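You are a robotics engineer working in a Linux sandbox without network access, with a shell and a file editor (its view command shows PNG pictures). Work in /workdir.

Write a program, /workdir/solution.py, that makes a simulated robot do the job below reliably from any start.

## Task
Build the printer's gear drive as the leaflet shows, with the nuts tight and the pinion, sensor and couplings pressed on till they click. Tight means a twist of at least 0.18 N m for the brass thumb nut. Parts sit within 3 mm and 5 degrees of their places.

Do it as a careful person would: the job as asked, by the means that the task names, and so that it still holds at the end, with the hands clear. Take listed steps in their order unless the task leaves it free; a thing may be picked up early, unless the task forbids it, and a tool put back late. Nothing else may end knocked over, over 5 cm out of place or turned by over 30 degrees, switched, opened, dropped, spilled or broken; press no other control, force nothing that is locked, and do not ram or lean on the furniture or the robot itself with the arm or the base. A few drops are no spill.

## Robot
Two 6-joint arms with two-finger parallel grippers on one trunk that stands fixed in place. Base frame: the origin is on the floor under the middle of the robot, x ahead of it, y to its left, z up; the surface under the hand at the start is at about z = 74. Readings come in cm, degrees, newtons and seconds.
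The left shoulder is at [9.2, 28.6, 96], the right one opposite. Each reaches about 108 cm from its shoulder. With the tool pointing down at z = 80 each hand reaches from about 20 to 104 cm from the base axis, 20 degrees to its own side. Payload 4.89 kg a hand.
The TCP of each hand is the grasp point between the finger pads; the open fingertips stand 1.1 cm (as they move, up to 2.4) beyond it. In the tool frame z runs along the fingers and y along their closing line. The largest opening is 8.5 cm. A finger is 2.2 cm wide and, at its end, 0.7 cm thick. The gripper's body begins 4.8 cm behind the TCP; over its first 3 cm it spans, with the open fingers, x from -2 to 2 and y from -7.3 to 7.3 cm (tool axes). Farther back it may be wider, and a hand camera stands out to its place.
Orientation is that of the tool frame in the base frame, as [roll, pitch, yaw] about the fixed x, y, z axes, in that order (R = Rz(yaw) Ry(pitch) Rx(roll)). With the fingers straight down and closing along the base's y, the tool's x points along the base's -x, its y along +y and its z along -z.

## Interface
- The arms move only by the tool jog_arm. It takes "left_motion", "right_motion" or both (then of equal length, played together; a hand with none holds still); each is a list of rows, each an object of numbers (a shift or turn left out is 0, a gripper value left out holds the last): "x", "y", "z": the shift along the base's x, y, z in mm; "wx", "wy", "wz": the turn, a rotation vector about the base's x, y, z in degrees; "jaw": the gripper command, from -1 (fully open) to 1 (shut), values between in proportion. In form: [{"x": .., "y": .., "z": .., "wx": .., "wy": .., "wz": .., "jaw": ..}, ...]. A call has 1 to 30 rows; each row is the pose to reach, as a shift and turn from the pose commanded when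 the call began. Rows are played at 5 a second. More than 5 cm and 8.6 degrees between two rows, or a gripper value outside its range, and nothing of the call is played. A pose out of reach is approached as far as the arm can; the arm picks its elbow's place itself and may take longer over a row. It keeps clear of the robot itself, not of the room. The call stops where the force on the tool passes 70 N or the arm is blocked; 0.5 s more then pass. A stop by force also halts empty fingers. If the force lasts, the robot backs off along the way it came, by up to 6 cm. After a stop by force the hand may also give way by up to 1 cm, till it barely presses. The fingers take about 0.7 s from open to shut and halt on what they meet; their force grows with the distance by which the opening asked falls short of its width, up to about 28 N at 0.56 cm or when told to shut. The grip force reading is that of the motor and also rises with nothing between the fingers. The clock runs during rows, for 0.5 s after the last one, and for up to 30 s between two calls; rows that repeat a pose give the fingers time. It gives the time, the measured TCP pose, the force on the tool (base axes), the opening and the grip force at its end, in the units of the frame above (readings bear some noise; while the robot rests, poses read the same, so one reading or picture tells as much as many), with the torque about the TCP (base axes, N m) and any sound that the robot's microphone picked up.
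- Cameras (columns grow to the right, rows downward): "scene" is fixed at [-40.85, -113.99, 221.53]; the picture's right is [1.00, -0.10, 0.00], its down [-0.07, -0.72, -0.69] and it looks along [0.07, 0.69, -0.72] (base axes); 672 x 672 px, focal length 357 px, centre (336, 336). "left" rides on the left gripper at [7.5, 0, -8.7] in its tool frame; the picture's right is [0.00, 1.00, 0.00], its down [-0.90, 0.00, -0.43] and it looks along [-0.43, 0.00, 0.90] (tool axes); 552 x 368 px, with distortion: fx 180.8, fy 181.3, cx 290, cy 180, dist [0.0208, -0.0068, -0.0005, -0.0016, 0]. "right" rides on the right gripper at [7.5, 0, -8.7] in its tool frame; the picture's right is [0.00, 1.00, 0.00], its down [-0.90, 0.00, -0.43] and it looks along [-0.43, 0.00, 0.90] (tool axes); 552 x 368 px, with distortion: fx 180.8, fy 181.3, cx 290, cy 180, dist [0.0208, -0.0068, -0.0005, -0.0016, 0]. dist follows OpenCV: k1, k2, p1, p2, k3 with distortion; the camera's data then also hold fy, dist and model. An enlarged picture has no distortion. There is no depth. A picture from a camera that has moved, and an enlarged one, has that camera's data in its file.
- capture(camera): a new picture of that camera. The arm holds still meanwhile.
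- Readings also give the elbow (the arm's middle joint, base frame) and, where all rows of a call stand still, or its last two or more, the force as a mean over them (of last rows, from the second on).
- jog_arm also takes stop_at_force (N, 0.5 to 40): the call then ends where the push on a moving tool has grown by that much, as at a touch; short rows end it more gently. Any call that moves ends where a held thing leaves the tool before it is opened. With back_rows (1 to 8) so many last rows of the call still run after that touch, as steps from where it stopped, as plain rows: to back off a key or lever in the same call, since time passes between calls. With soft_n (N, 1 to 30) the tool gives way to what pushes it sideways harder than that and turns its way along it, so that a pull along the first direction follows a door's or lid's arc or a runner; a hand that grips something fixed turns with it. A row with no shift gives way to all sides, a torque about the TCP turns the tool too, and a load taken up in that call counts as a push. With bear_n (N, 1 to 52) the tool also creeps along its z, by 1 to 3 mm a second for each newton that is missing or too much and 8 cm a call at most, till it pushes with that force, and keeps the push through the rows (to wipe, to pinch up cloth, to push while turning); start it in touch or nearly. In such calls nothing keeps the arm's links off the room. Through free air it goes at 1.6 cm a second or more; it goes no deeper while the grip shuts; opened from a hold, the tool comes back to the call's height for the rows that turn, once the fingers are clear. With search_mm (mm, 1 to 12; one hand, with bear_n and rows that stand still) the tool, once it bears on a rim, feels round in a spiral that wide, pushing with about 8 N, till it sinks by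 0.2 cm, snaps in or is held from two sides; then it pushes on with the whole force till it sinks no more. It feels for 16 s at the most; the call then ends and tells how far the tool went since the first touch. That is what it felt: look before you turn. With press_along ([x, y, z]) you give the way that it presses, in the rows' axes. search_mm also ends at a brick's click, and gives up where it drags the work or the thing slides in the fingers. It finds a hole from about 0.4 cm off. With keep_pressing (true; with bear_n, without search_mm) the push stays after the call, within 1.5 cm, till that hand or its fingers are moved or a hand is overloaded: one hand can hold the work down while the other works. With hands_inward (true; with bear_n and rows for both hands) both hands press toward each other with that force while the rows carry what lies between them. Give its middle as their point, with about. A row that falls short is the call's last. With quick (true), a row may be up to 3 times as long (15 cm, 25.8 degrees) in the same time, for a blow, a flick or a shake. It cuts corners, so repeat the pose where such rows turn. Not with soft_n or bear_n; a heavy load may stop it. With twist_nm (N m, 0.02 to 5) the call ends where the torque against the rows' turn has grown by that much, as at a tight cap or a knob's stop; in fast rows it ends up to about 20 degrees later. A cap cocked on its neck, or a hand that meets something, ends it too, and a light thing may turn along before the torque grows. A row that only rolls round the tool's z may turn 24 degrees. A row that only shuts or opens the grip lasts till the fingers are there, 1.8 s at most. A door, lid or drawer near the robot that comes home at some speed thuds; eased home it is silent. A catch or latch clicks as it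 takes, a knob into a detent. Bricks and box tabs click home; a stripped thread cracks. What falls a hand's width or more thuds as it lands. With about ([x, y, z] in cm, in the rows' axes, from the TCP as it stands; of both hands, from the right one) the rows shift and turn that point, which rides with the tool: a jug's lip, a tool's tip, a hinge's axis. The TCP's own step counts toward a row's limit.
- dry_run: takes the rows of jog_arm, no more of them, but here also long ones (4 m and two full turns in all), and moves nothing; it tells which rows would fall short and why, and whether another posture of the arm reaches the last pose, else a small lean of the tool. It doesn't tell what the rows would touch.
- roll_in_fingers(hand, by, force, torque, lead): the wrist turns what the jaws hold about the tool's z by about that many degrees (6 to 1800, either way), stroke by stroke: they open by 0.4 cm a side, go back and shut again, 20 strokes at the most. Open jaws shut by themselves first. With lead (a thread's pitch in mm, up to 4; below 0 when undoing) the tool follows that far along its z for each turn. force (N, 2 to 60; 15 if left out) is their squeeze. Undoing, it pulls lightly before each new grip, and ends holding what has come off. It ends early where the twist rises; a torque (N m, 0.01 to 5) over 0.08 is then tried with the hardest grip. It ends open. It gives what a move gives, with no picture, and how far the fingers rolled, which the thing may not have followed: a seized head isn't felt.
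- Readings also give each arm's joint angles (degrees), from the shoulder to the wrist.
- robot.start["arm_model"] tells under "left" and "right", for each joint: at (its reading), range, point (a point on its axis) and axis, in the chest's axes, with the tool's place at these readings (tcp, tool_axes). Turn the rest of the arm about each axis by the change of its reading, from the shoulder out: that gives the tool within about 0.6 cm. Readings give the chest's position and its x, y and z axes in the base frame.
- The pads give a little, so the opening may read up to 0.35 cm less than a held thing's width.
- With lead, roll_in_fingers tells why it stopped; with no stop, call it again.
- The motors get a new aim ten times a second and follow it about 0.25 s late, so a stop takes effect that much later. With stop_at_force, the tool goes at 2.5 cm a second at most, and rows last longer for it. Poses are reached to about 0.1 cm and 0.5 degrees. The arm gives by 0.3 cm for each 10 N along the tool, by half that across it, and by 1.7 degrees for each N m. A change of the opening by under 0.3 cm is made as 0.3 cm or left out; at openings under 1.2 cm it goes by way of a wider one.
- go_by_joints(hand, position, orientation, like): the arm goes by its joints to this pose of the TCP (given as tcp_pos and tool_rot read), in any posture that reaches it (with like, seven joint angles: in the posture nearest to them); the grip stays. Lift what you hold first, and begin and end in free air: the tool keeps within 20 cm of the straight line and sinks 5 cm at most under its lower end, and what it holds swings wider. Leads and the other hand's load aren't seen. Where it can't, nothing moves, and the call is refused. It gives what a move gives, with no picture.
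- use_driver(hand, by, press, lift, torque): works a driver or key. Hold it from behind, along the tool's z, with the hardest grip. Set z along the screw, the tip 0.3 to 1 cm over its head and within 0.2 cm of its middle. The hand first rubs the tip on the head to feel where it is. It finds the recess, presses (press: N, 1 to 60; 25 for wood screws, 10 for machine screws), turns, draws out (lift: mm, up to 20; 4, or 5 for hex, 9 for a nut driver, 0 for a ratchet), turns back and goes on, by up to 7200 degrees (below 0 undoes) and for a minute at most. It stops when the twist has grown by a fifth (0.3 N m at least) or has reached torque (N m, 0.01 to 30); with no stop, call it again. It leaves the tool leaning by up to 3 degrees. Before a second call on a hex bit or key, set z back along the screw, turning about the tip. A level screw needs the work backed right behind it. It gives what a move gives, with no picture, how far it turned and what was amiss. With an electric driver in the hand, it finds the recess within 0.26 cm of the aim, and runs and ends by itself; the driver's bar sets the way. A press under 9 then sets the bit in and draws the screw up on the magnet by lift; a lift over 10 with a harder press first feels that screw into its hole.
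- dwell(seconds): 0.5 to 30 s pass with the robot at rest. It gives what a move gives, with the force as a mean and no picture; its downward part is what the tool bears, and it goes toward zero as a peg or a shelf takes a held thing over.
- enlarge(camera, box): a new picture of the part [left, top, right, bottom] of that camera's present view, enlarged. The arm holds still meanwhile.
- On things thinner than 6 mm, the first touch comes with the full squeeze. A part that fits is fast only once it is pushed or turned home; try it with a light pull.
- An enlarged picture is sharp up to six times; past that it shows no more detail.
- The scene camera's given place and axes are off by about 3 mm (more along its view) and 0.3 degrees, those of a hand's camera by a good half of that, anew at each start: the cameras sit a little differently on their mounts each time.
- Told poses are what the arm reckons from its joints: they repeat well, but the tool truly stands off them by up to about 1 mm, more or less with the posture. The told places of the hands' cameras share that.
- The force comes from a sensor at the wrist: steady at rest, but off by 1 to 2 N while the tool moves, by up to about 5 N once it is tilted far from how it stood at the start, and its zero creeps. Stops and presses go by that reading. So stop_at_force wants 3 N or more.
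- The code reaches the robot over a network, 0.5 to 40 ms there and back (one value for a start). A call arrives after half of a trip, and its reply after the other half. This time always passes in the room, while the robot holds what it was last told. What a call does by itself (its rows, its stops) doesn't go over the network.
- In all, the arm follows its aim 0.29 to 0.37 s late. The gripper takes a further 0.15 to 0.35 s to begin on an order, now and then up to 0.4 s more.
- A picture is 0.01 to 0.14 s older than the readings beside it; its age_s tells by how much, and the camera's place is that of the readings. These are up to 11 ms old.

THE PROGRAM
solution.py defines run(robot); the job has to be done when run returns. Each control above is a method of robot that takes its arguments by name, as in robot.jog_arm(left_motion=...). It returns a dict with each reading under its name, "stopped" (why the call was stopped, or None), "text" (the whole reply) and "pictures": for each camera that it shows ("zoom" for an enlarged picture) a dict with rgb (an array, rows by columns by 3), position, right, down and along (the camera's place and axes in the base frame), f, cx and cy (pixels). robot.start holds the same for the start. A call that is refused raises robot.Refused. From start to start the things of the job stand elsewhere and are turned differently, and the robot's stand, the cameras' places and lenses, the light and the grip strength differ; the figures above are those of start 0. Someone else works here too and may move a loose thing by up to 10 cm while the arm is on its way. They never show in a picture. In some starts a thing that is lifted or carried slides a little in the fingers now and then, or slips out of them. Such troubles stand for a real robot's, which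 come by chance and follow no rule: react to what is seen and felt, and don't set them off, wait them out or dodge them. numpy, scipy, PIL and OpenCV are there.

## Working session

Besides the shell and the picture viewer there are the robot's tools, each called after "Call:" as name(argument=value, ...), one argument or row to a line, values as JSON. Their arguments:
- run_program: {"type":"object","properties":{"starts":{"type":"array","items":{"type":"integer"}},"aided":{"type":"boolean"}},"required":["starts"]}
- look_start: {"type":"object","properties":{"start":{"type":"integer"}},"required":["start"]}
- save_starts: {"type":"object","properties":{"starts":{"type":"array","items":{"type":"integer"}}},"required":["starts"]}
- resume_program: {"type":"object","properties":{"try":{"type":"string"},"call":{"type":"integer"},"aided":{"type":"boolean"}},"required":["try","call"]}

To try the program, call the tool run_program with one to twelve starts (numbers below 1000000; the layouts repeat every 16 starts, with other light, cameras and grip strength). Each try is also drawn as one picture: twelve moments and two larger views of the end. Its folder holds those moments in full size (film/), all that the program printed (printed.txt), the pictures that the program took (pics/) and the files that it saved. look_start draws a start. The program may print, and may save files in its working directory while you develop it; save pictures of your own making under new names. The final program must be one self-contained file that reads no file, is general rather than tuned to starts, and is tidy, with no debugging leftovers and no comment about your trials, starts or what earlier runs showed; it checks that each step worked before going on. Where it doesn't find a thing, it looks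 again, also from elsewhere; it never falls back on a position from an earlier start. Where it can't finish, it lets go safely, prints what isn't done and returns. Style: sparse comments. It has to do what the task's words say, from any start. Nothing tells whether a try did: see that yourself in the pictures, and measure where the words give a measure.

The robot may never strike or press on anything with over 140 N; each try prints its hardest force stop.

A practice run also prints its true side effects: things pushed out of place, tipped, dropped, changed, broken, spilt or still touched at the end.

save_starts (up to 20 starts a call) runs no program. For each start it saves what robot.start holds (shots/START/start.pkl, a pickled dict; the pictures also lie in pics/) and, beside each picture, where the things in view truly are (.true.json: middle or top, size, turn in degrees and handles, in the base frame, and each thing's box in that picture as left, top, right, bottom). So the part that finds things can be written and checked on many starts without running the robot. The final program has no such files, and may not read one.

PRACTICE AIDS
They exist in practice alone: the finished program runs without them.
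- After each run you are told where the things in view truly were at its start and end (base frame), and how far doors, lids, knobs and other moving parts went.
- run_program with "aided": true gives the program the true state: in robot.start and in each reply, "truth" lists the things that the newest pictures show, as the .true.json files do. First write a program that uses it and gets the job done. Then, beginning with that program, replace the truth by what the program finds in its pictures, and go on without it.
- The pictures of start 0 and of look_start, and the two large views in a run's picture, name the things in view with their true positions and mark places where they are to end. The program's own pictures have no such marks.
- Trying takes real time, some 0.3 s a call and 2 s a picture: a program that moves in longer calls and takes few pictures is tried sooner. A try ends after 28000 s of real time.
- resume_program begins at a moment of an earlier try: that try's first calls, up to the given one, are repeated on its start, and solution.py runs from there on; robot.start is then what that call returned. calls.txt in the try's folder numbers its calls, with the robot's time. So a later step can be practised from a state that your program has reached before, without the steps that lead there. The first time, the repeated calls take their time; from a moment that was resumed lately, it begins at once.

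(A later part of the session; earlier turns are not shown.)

View /workdir/tmp/m0.png

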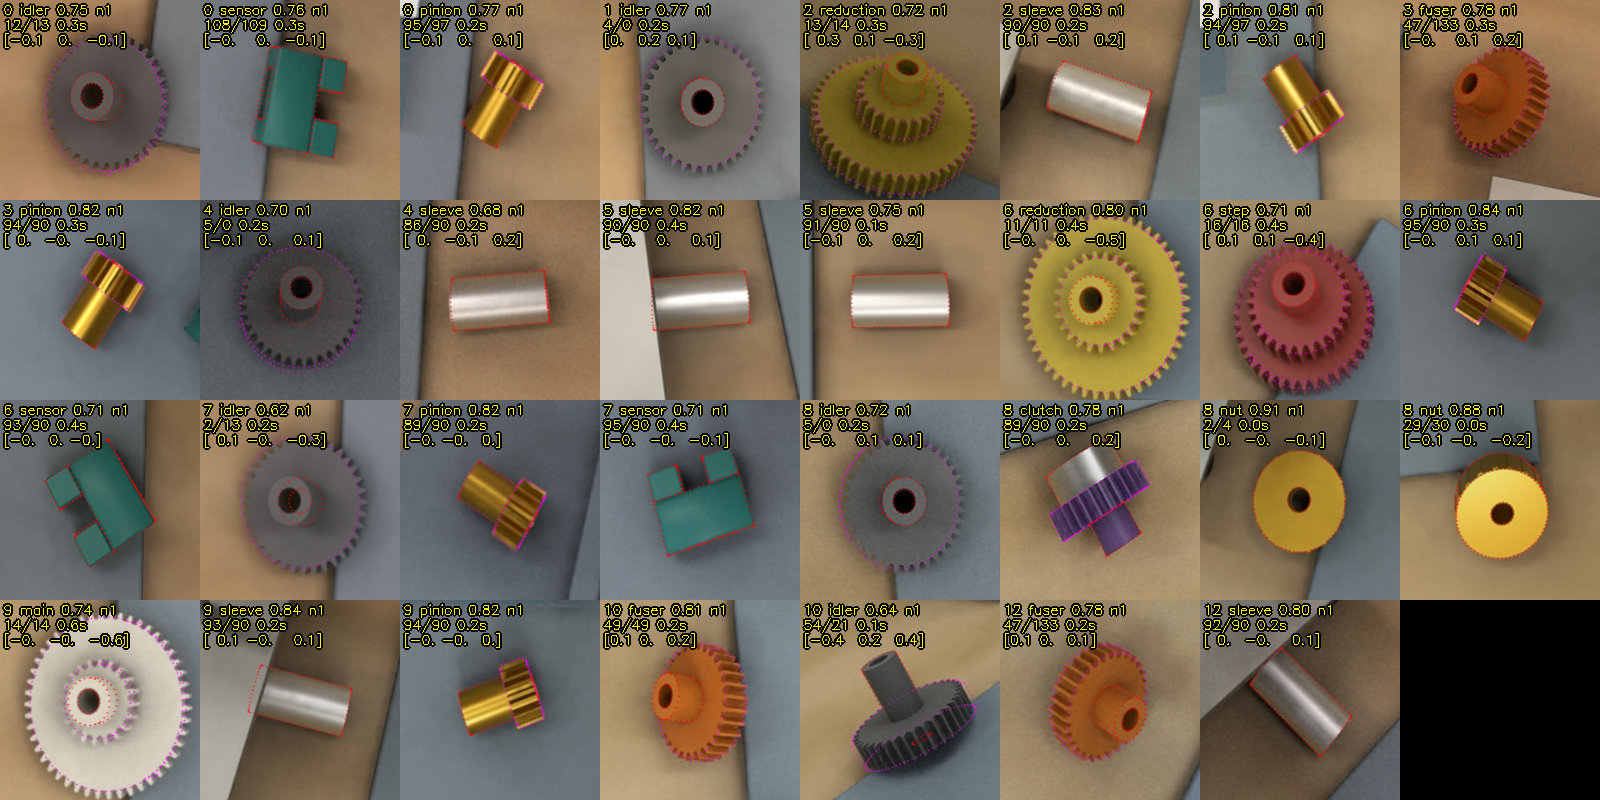

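View /workdir/tmp/m1.png

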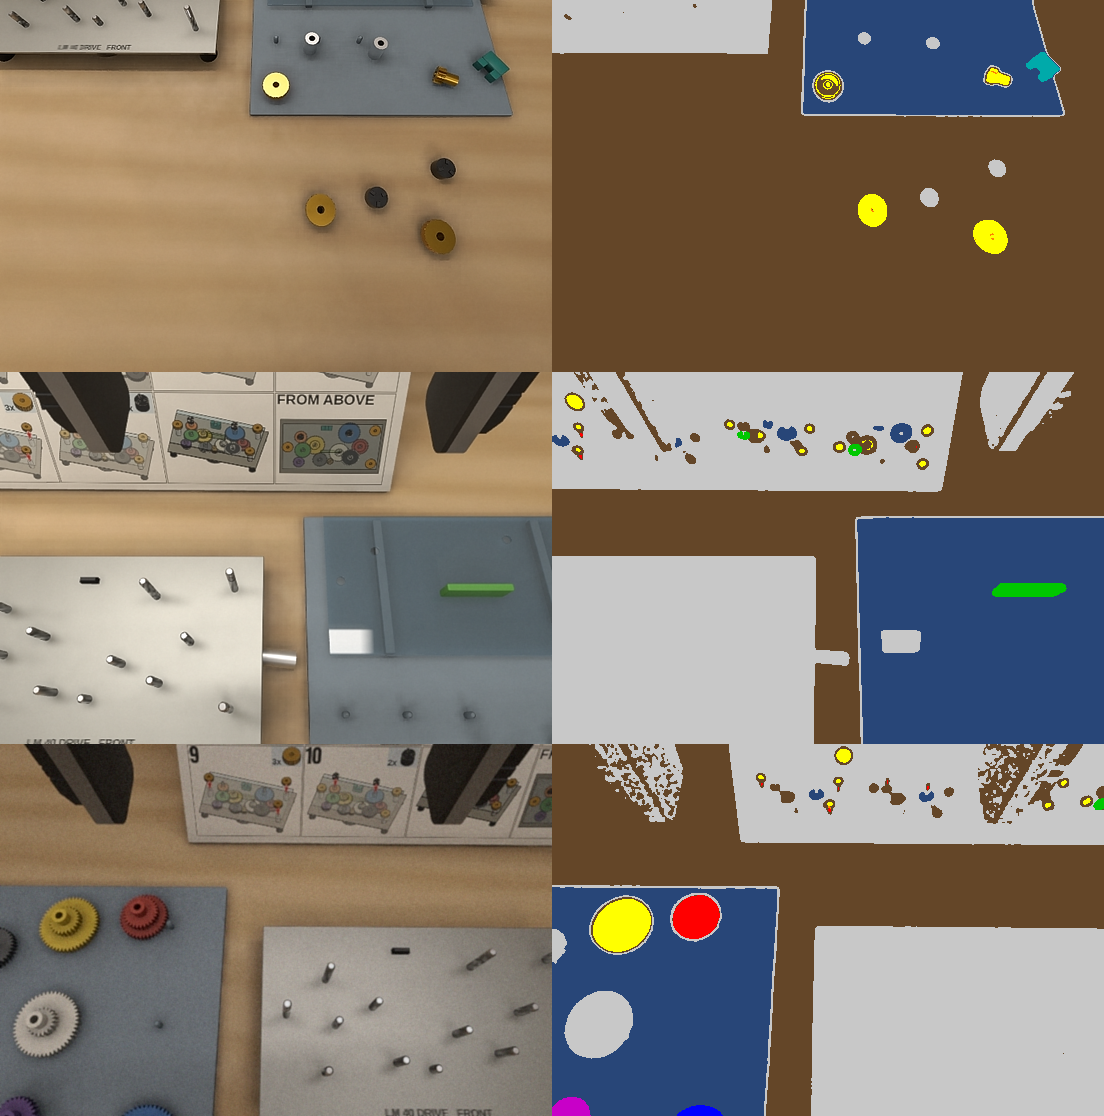

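```bash
cd /workdir; cat tmp/e3b.py | head -90; sed -n 1,60p runs/011_start0/printed.txt | cut -c1-420
```

```text
import os, time
def txt(h):
    print("      |", " | ".join(l for l in h.reply["text"].split("\n") if not l.startswith(("left_", "right_", "chest")))[:700], [k for k in h.reply if not k.startswith(("left_", "right_", "chest"))], "real", round(time.time() - T0))
def zof(h, rel): return f"z={(h.T @ rel)[2, 3] - h.frame.T[2, 3]:.2f}"
def touch(h, F):
    z = []
    for p in (F + [-6, 0, 0], F + [-12, 0, -2.9]):
        p = np.array(p); T = pose(DOWN, p + Z * (2.42 + 1))
        h.move(shifted(T, Z * 6), 0); h.move(T); h.move(shifted(T, -Z * 1.8), step=.15, stop_at_force=3); say(h, "touch"); z.append(h.T[2, 3] - 2.42)
        h.move(shifted(T, Z * 6))
    print("plate, table", z, "seen", h.frame.T[2, 3]); txt(h)
    d = z[0] - h.frame.T[2, 3]
    h.frame.T[2, 3] += d; h.mount = pose(p=-Z * d) @ h.mount
def seat(h, name, rel, pin, top, force=8, mm=4):
    h.move(over(h, rel, pin, 9)); h.move(over(h, rel, pin, top + .4)); rel = inhand(h, name, rel)
    h.move(over(h, rel, pin, top + .1)); h.jog([h.T] * 3, bear_n=force, search_mm=mm); say(h, "search " + zof(h, rel)); txt(h)
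    return rel
def run(robot):
    global T0
    T0 = time.time()
    print(os.getcwd()); which = int(os.getcwd().split("start")[-1]) // 16 if "start" in os.getcwd() else int(robot.start["pictures"]["scene"]["position"][0] * 100) % 3
    L, Rr = Hand(robot, "left"), Hand(robot, "right")
    F = np.array([81.9, 8.7, 76.9])
    L.move(pose(DOWN, (50, 48, 104)))
    h = Rr; calib(h, F); touch(h, F + [0, -7.5, 0])
    if which == 0:
        rel = grab(h, "coupling", (61.7, -30.3, 74.0), .3, 1.8)
        rel = seat(h, "coupling", rel, "drum", 4.15, 6)
        for f in (10, 14, 18, 24, 30):
            h.jog([h.T] * 6, bear_n=f); say(h, f"bear {f} " + zof(h, rel)); txt(h)
        rel = inhand(h, "coupling", rel)
        h.move(shifted(h.T, Z * .6), step=.1, stop_at_force=4); say(h, "pull " + zof(h, rel)); txt(h)
        h.grip(3); h.move(shifted(h.T, Z * 5)); h.look(apply(h.frame.T, PINS["drum"]), 6)
        rel = grab(h, "nut", (57.7, -24.2, 74.0), .5, 2.6)
        rel = seat(h, "nut", rel, "front stud", 4.47, 5)
        for k in range(4):
            T = h.T
            h.jog([pose(turn(-Z, 22 * i) @ T[:3, :3], T[:3, 3] - Z * .1 * 22 * i / 360) for i in range(1, 7 if k == 0 else 13)], twist_nm=.1); say(h, "spin"); txt(h)
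            h.jog([h.T] * 2, 3.4); say(h, "open"); T = h.T
            h.jog([pose(turn(Z, 22 * i) @ T[:3, :3], T[:3, 3]) for i in range(1, 13)]); say(h, "back")
            h.jog([h.T] * 2, 0); say(h, "shut"); txt(h)
            rel = inhand(h, "nut", rel); print(zof(h, rel))
    else:
        for p, pin in (((75.2, -20.8, 74.6), "front stud"), ((76.7, -28.4, 74.6), "back stud")):
            rel = grab(h, "sleeve", p, 1.2, 1.4); rel = seat(h, "sleeve", rel, pin, 4.47)
            h.grip(2.4); h.move(shifted(h.T, Z * 8))
        R = turn(Z, 90) @ DOWN
        b = Body(SHAPES["cover"], pose(p=(87.4, -20.8, 75.4)))
        h.move(aimed(b.middle, 20, 20), 2.5); v = h.look(b.middle, 18); b = fit(b, [v], (.3, .3, 2, .3, .3, .05)); print("cover", b.T[:3, 3], rotvec(b.T[:3, :3]), edge_score(b, [v]))
        T = b.T @ pose(R, (-1.11, 0, .6 + 2.42))
        h.move(shifted(T, Z * 5)); h.move(T); h.grip(0); say(h, "shut"); rel = inv(h.T) @ b.T
        h.move(shifted(h.T, Z * 9)); say(h, "lifted")
        h.move(h.frame.T @ pose(p=Z * 6.5) @ inv(rel))
        b = Body(SHAPES["cover"], h.T @ rel); v = h.look(b.middle, 22); v2 = h.look(apply(b.T, [0, -10, 0]), 10); c = fit(b, [v, v2], (1, 1, 1, .2, .2, .1))
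        print("cover in hand", (inv(b.T) @ c.T)[:3, 3], rotvec((inv(b.T) @ c.T)[:3, :3]), edge_score(c, [v])); LOG.append(("cover", v.rgb, v.f, v.centre, v.T, h.T, h.width, c.T)); rel = inv(h.T) @ c.T
        h.move(h.frame.T @ pose(p=Z * 4.7) @ inv(rel)); h.jog([h.T] * 3, bear_n=6, search_mm=4); say(h, "search " + zof(h, rel)); txt(h)
        h.grip(2.4); h.move(shifted(h.T, Z * 8))
        rel = grab(h, "nut", (57.7, -24.2, 74.0), .5, 2.6)
        rel = seat(h, "nut", rel, "front stud", 4.47, 5)
        for k in range(5):
            h.note(robot.roll_in_fingers(hand="right", by=1800, force=20, torque=0.25, lead=1.0)); say(h, "roll " + zof(h, rel)); txt(h)
            b = Body(SHAPES["nut"], h.T @ rel); v = h.look(b.middle, 6); c = fit(b, [v], (1, 1, .01, .02, .02, .5)); print("   nut z", c.T[2, 3] - h.frame.T[2, 3], b.T[2, 3] - h.frame.T[2, 3], edge_score(c, [v]))
            if c.T[2, 3] - h.frame.T[2, 3] < 3.2: break
            h.move(over(h, rel, "front stud", c.T[2, 3] - h.frame.T[2, 3]))
        h.grip(0); T = h.T
        h.jog([pose(turn(-Z, 2 * i) @ T[:3, :3], T[:3, 3]) for i in range(1, 20)], twist_nm=.3); say(h, "twist"); txt(h)
        h.grip(3.6); h.move(shifted(h.T, Z * 8))
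    pickle.dump(LOG, open("log.pkl", "wb"))
/workdir/runs/011_start0
right frame [81.89  8.76 77.22] [-0.11 -0.16 -0.1 ] [0.03 0.05 0.05]
   touch [75.93  1.22 79.39] [ 0.3  0.2 -0. ] F [-0.5 -1.2  1.1] T [ 0.15 -0.08  0.01] w 0.0 20.5 stopped in row 9 (right hand): the force on the tool changed by as much as was asked; the commanded pose now lies on the row's line, as far along as the tool got {}
   touch [69.91  1.17 76.38] [0.  0.1 0. ] F [-0.6 -0.6  1.2] T [ 0.09 -0.09  0.02] w 0.0 20.7 stopped in row 9 (right hand): the force on the tool changed by as much as was asked; the commanded pose now lies on the row's line, as far along as the tool got {}
plate, table [np.float64(76.97), np.float64(73.96)] seen 77.22126995270446
      | time_s: 20.4 | right joints allow a turn about the tool's z of: [150.0, -200.0] ['stopped', 'text', 'time_s', "right joints allow a turn about the tool's z of", 'pictures'] real 27
coupling at [ 61.77 -30.25  74.  ] 0.92
   before [ 61.76 -30.32  76.72] [-0. -0.  0.] F [-0.7 -0.1  0.4] T [ 0.04 -0.11  0.03] w 3.28 0.1 None {}
   shut [ 61.76 -30.31  76.72] [-0. -0.  0.] F [-0.6 -0.1  0.6] T [ 0.03 -0.08  0.03] w 1.76 27.6 None {}
   lifted [ 61.79 -30.33  84.81] [-0. -0.  0.] F [-0.8 -0.8 -0.1] T [ 0.12 -0.13 -0.01] w 1.76 27.7 None {}
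   in hand [-0.01  0.06  2.72] [-0.04  0.09  2.71] [-0.  0. -1.] 0.86
   search z=3.98 [85.56  4.03 83.66] [ 0.1 -0.5 -0.2] F [ 0.3 -4.2  6.5] T [0.   0.01 0.01] w 1.76 27.2 None {}
      | time_s: 54.0 | right hand out of reach, approached as far as the arm can: row 3 (row 3: joint 3 at its end (1 is at the shoulder); short by 0.0 cm and 0.0 degrees) | right joints allow a turn about the tool's z of: [150.0, -190.0] | the right tool went since the first touch: [0.25, -0.33, -0.15] ['stopped', 'text', 'time_s', 'right hand out of reach, approached as far as the arm can', "right joints allow a tu
   bear 10 z=3.98 [85.55  4.05 83.66] [ 0.1 -0.5 -0.2] F [-0.3 -5.2  9.3] T [ 0.02 -0.05  0.01] w 1.76 27.5 None {}
      | time_s: 55.9 | right joints allow a turn about the tool's z of: [150.0, -190.0] ['stopped', 'text', 'time_s', "right joints allow a turn about the tool's z of", 'pictures'] real 99
   bear 14 z=3.98 [85.54  4.06 83.66] [ 0.3 -0.7 -0.2] F [ 0.4 -3.7 14.2] T [0.1 0.  0. ] w 1.76 28.4 None {}
      | time_s: 57.8 | right joints allow a turn about the tool's z of: [150.0, -190.0] ['stopped', 'text', 'time_s', "right joints allow a turn about the tool's z of", 'pictures'] real 103
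   bear 18 z=3.97 [85.53  4.06 83.65] [ 0.4 -0.7 -0.2] F [-0.6 -4.1 17.8] T [0.1  0.01 0.  ] w 1.76 28.0 None {}
      | time_s: 59.6 | right joints allow a turn about the tool's z of: [150.0, -190.0] ['stopped', 'text', 'time_s', "right joints allow a turn about the tool's z of", 'pictures'] real 106
   bear 24 z=3.96 [85.52  4.06 83.64] [ 0.5 -0.8 -0.2] F [-2.3 -5.1 24.1] T [0.12 0.03 0.01] w 1.76 28.2 None {}
      | time_s: 61.5 | right joints allow a turn about the tool's z of: [150.0, -190.0] ['stopped', 'text', 'time_s', "right joints allow a turn about the tool's z of", 'pictures'] real 111
   bear 30 z=3.64 [85.55  4.05 83.32] [ 0.5 -0.9 -0.2] F [-2.8 -4.8 26.8] T [ 0.1  -0.05  0.03] w 1.76 27.7 None {}
      | time_s: 63.4 | right joints allow a turn about the tool's z of: [150.0, -190.0] ['stopped', 'text', 'time_s', "right joints allow a turn about the tool's z of", 'pictures'] real 115
   in hand [-0.04  0.09  2.71] [-0.05  0.12  2.71] [-0.  0. -1.] 0.59
   pull z=3.64 [85.55  4.07 83.32] [ 0.4 -0.7 -0.2] F [-1.5 -4.2 17.8] T [ 0.09 -0.06  0.03] w 1.76 28.0 None {}
      | time_s: 65.5 | right joints allow a turn about the tool's z of: [150.0, -190.0] ['stopped', 'text', 'time_s', "right joints allow a turn about the tool's z of", 'pictures'] real 120
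nut at [ 57.81 -24.08  74.  ] 0.95
   before [ 57.81 -24.12  76.9 ] [-0.1  0.1 -0.1] F [ 0.  -1.1  0.5] T [ 0.16 -0.01  0.01] w 4.12 0.2 None {}
   shut [ 57.82 -24.13  76.91] [-0.1  0.1 -0.1] F [ 0.1 -1.3  0.4] T [0.19 0.   0.01] w 2.56 27.6 None {}
   lifted [ 57.84 -24.14  84.89] [-0.1  0.1 -0.1] F [-0.3 -0.4 -1.3] T [ 0.08 -0.05 -0.02] w 2.56 27.9 None {}
   in hand [0.   0.05 2.91] [-0.02  0.1   2.93] [-0.01 -0.   -1.  ] 0.94
   search z=3.71 [77.58 -1.56 83.61] [ 0.1 -0.4  0.1] F [0.7 0.3 0.8] T [0.04 0.04 0.04] w 2.52 27.6 stopped in row 3 (right hand): it sank and bears again, or is held from two sides; the commanded pose is now the measured one {}
      | time_s: 90.2 | right joints allow a turn about the tool's z of: [150.0, -190.0] | the right tool went since the first touch: [0.18, -0.02, -0.7] | stopped in row 3 (right hand): it sank and bears again, or is held from two sides; the commanded pose is now the measured one ['stopped', 'text', 'time_s', "right joints allow a turn about the tool's z of", 'the right tool went since the first touch', 'stopped in r
   spin [77.4  -1.6  83.54] [  -1.2   -0.4 -132.1] F [-6.9 -3.5  2. ] T [0.02 0.02 0.02] w 2.52 27.1 None {}
      | time_s: 92.1 | right joints allow a turn about the tool's z of: [20.0, -320.0] ['stopped', 'text', 'time_s', "right joints allow a turn about the tool's z of", 'pictures'] real 169
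   open [77.39 -1.6  83.54] [  -1.04   -0.46 -132.3 ] F [-0.3 -1.   0. ] T [ 0.14 -0.07  0.  ] w 3.44 0.0 None {}
   back [77.6  -1.51 83.54] [  0.84   0.04 131.9 ] F [-0.4 -0.4  0.4] T [ 0.05 -0.08 -0.01] w 3.44 0.0 None {}
   shut [77.52 -1.59 83.57] [  0.95   0.27 132.  ] F [-3.  -2.6  0.8] T [0.   0.05 0.02] w 2.52 27.5 None {}
      | time_s: 98.5 | right joints allow a turn about the tool's z of: [280.0, -60.0] ['stopped', 'text', 'time_s', "right joints allow a turn about the tool's z of", 'pictures'] real 177
   in hand [-0.02  0.1   2.93] [-0.14  0.14  2.88] [-0.01 -0.   -1.  ] 0.77
z=3.73
   spin [77.5  -1.49 83.48] [  -0.74   -0.19 -132.2 ] F [-4.6 -1.1  1.1] T [ 0.14 -0.06  0.01] w 2.52 27.6 None {}
      | time_s: 101.8 | right joints allow a turn about the tool's z of: [20.0, -320.0] ['stopped', 'text', 'time_s', "right joints allow a turn about the tool's z of", 'pictures'] real 187
   open [77.58 -1.51 83.49] [  -0.36   -0.44 -132.1 ] F [-1.1  0.1 -0.2] T [-0.01 -0.18  0.01] w 3.44 0.0 None {}
   back [77.56 -1.56 83.46] [  0.74  -0.19 132.3 ] F [-0.1 -0.5 -0.2] T [ 0.08 -0.03  0.  ] w 3.44 0.0 None {}
   shut [77.52 -1.61 83.47] [  0.79  -0.08 131.7 ] F [-2.9 -2.1  1. ] T [ 0.   -0.02  0.02] w 2.56 27.6 None {}
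      | time_s: 107.8 | right joints allow a turn about the tool's z of: [280.0, -60.0] ['stopped', 'text', 'time_s', "right joints allow a turn about the tool's z of", 'pictures'] real 195
   in hand [-0.14  0.14  2.88] [-0.19  0.12  2.87] [-0.02 -0.   -1.  ] 0.9
z=3.63
   spin [77.5  -1.48 83.39] [  -0.35   -0.15 -131.9 ] F [-2.   1.7  0.1] T [0.09 0.   0.03] w 2.56 27.8 None {}
      | time_s: 110.9 | right joints allow a turn about the tool's z of: [20.0, -320.0] ['stopped', 'text', 'time_s', "right joints allow a turn about the tool's z of", 'pictures'] real 202
   open [77.55 -1.53 83.4 ] [  -0.35   -0.15 -131.9 ] F [-0.3 -0.4  0.2] T [ 0.05 -0.06  0.  ] w 3.4 0.1 None {}
   back [77.54 -1.51 83.41] [  0.56   0.02 131.9 ] F [-0.9 -0.7  0.4] T [ 0.1  -0.15  0.  ] w 3.4 0.1 None {}
   shut [77.49 -1.56 83.42] [  0.67   0.25 131.9 ] F [-3.1 -2.3  0.7] T [ 0.02 -0.05 -0.01] w 2.6 28.1 None {}
      | time_s: 116.9 | right joints allow a turn about the tool's z of: [280.0, -60.0] ['stopped', 'text', 'time_s', "right joints allow a turn about the tool's z of", 'pictures'] real 209
   in hand [-0.19  0.12  2.87] [-0.16  0.11  2.91] [-0.02  0.   -1.  ] 0.91
z=3.54
   spin [77.49 -1.51 83.36] [  -0.68   -0.02 -132.2 ] F [-4.6 -1.2  0.8] T [ 0.13 -0.08  0.02] w 2.6 28.3 None {}
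      | time_s: 121.3 | right joints allow a turn about the tool's z of: [20.0, -320.0] ['stopped', 'text', 'time_s', "right joints allow a turn about the tool's z of", 'pictures'] real 220
   open [77.49 -1.51 83.36] [  -0.63   -0.14 -132.2 ] F [-0.7 -0.8  0.2] T [ 0.11 -0.11 -0.01] w 3.4 0.0 None {}
```

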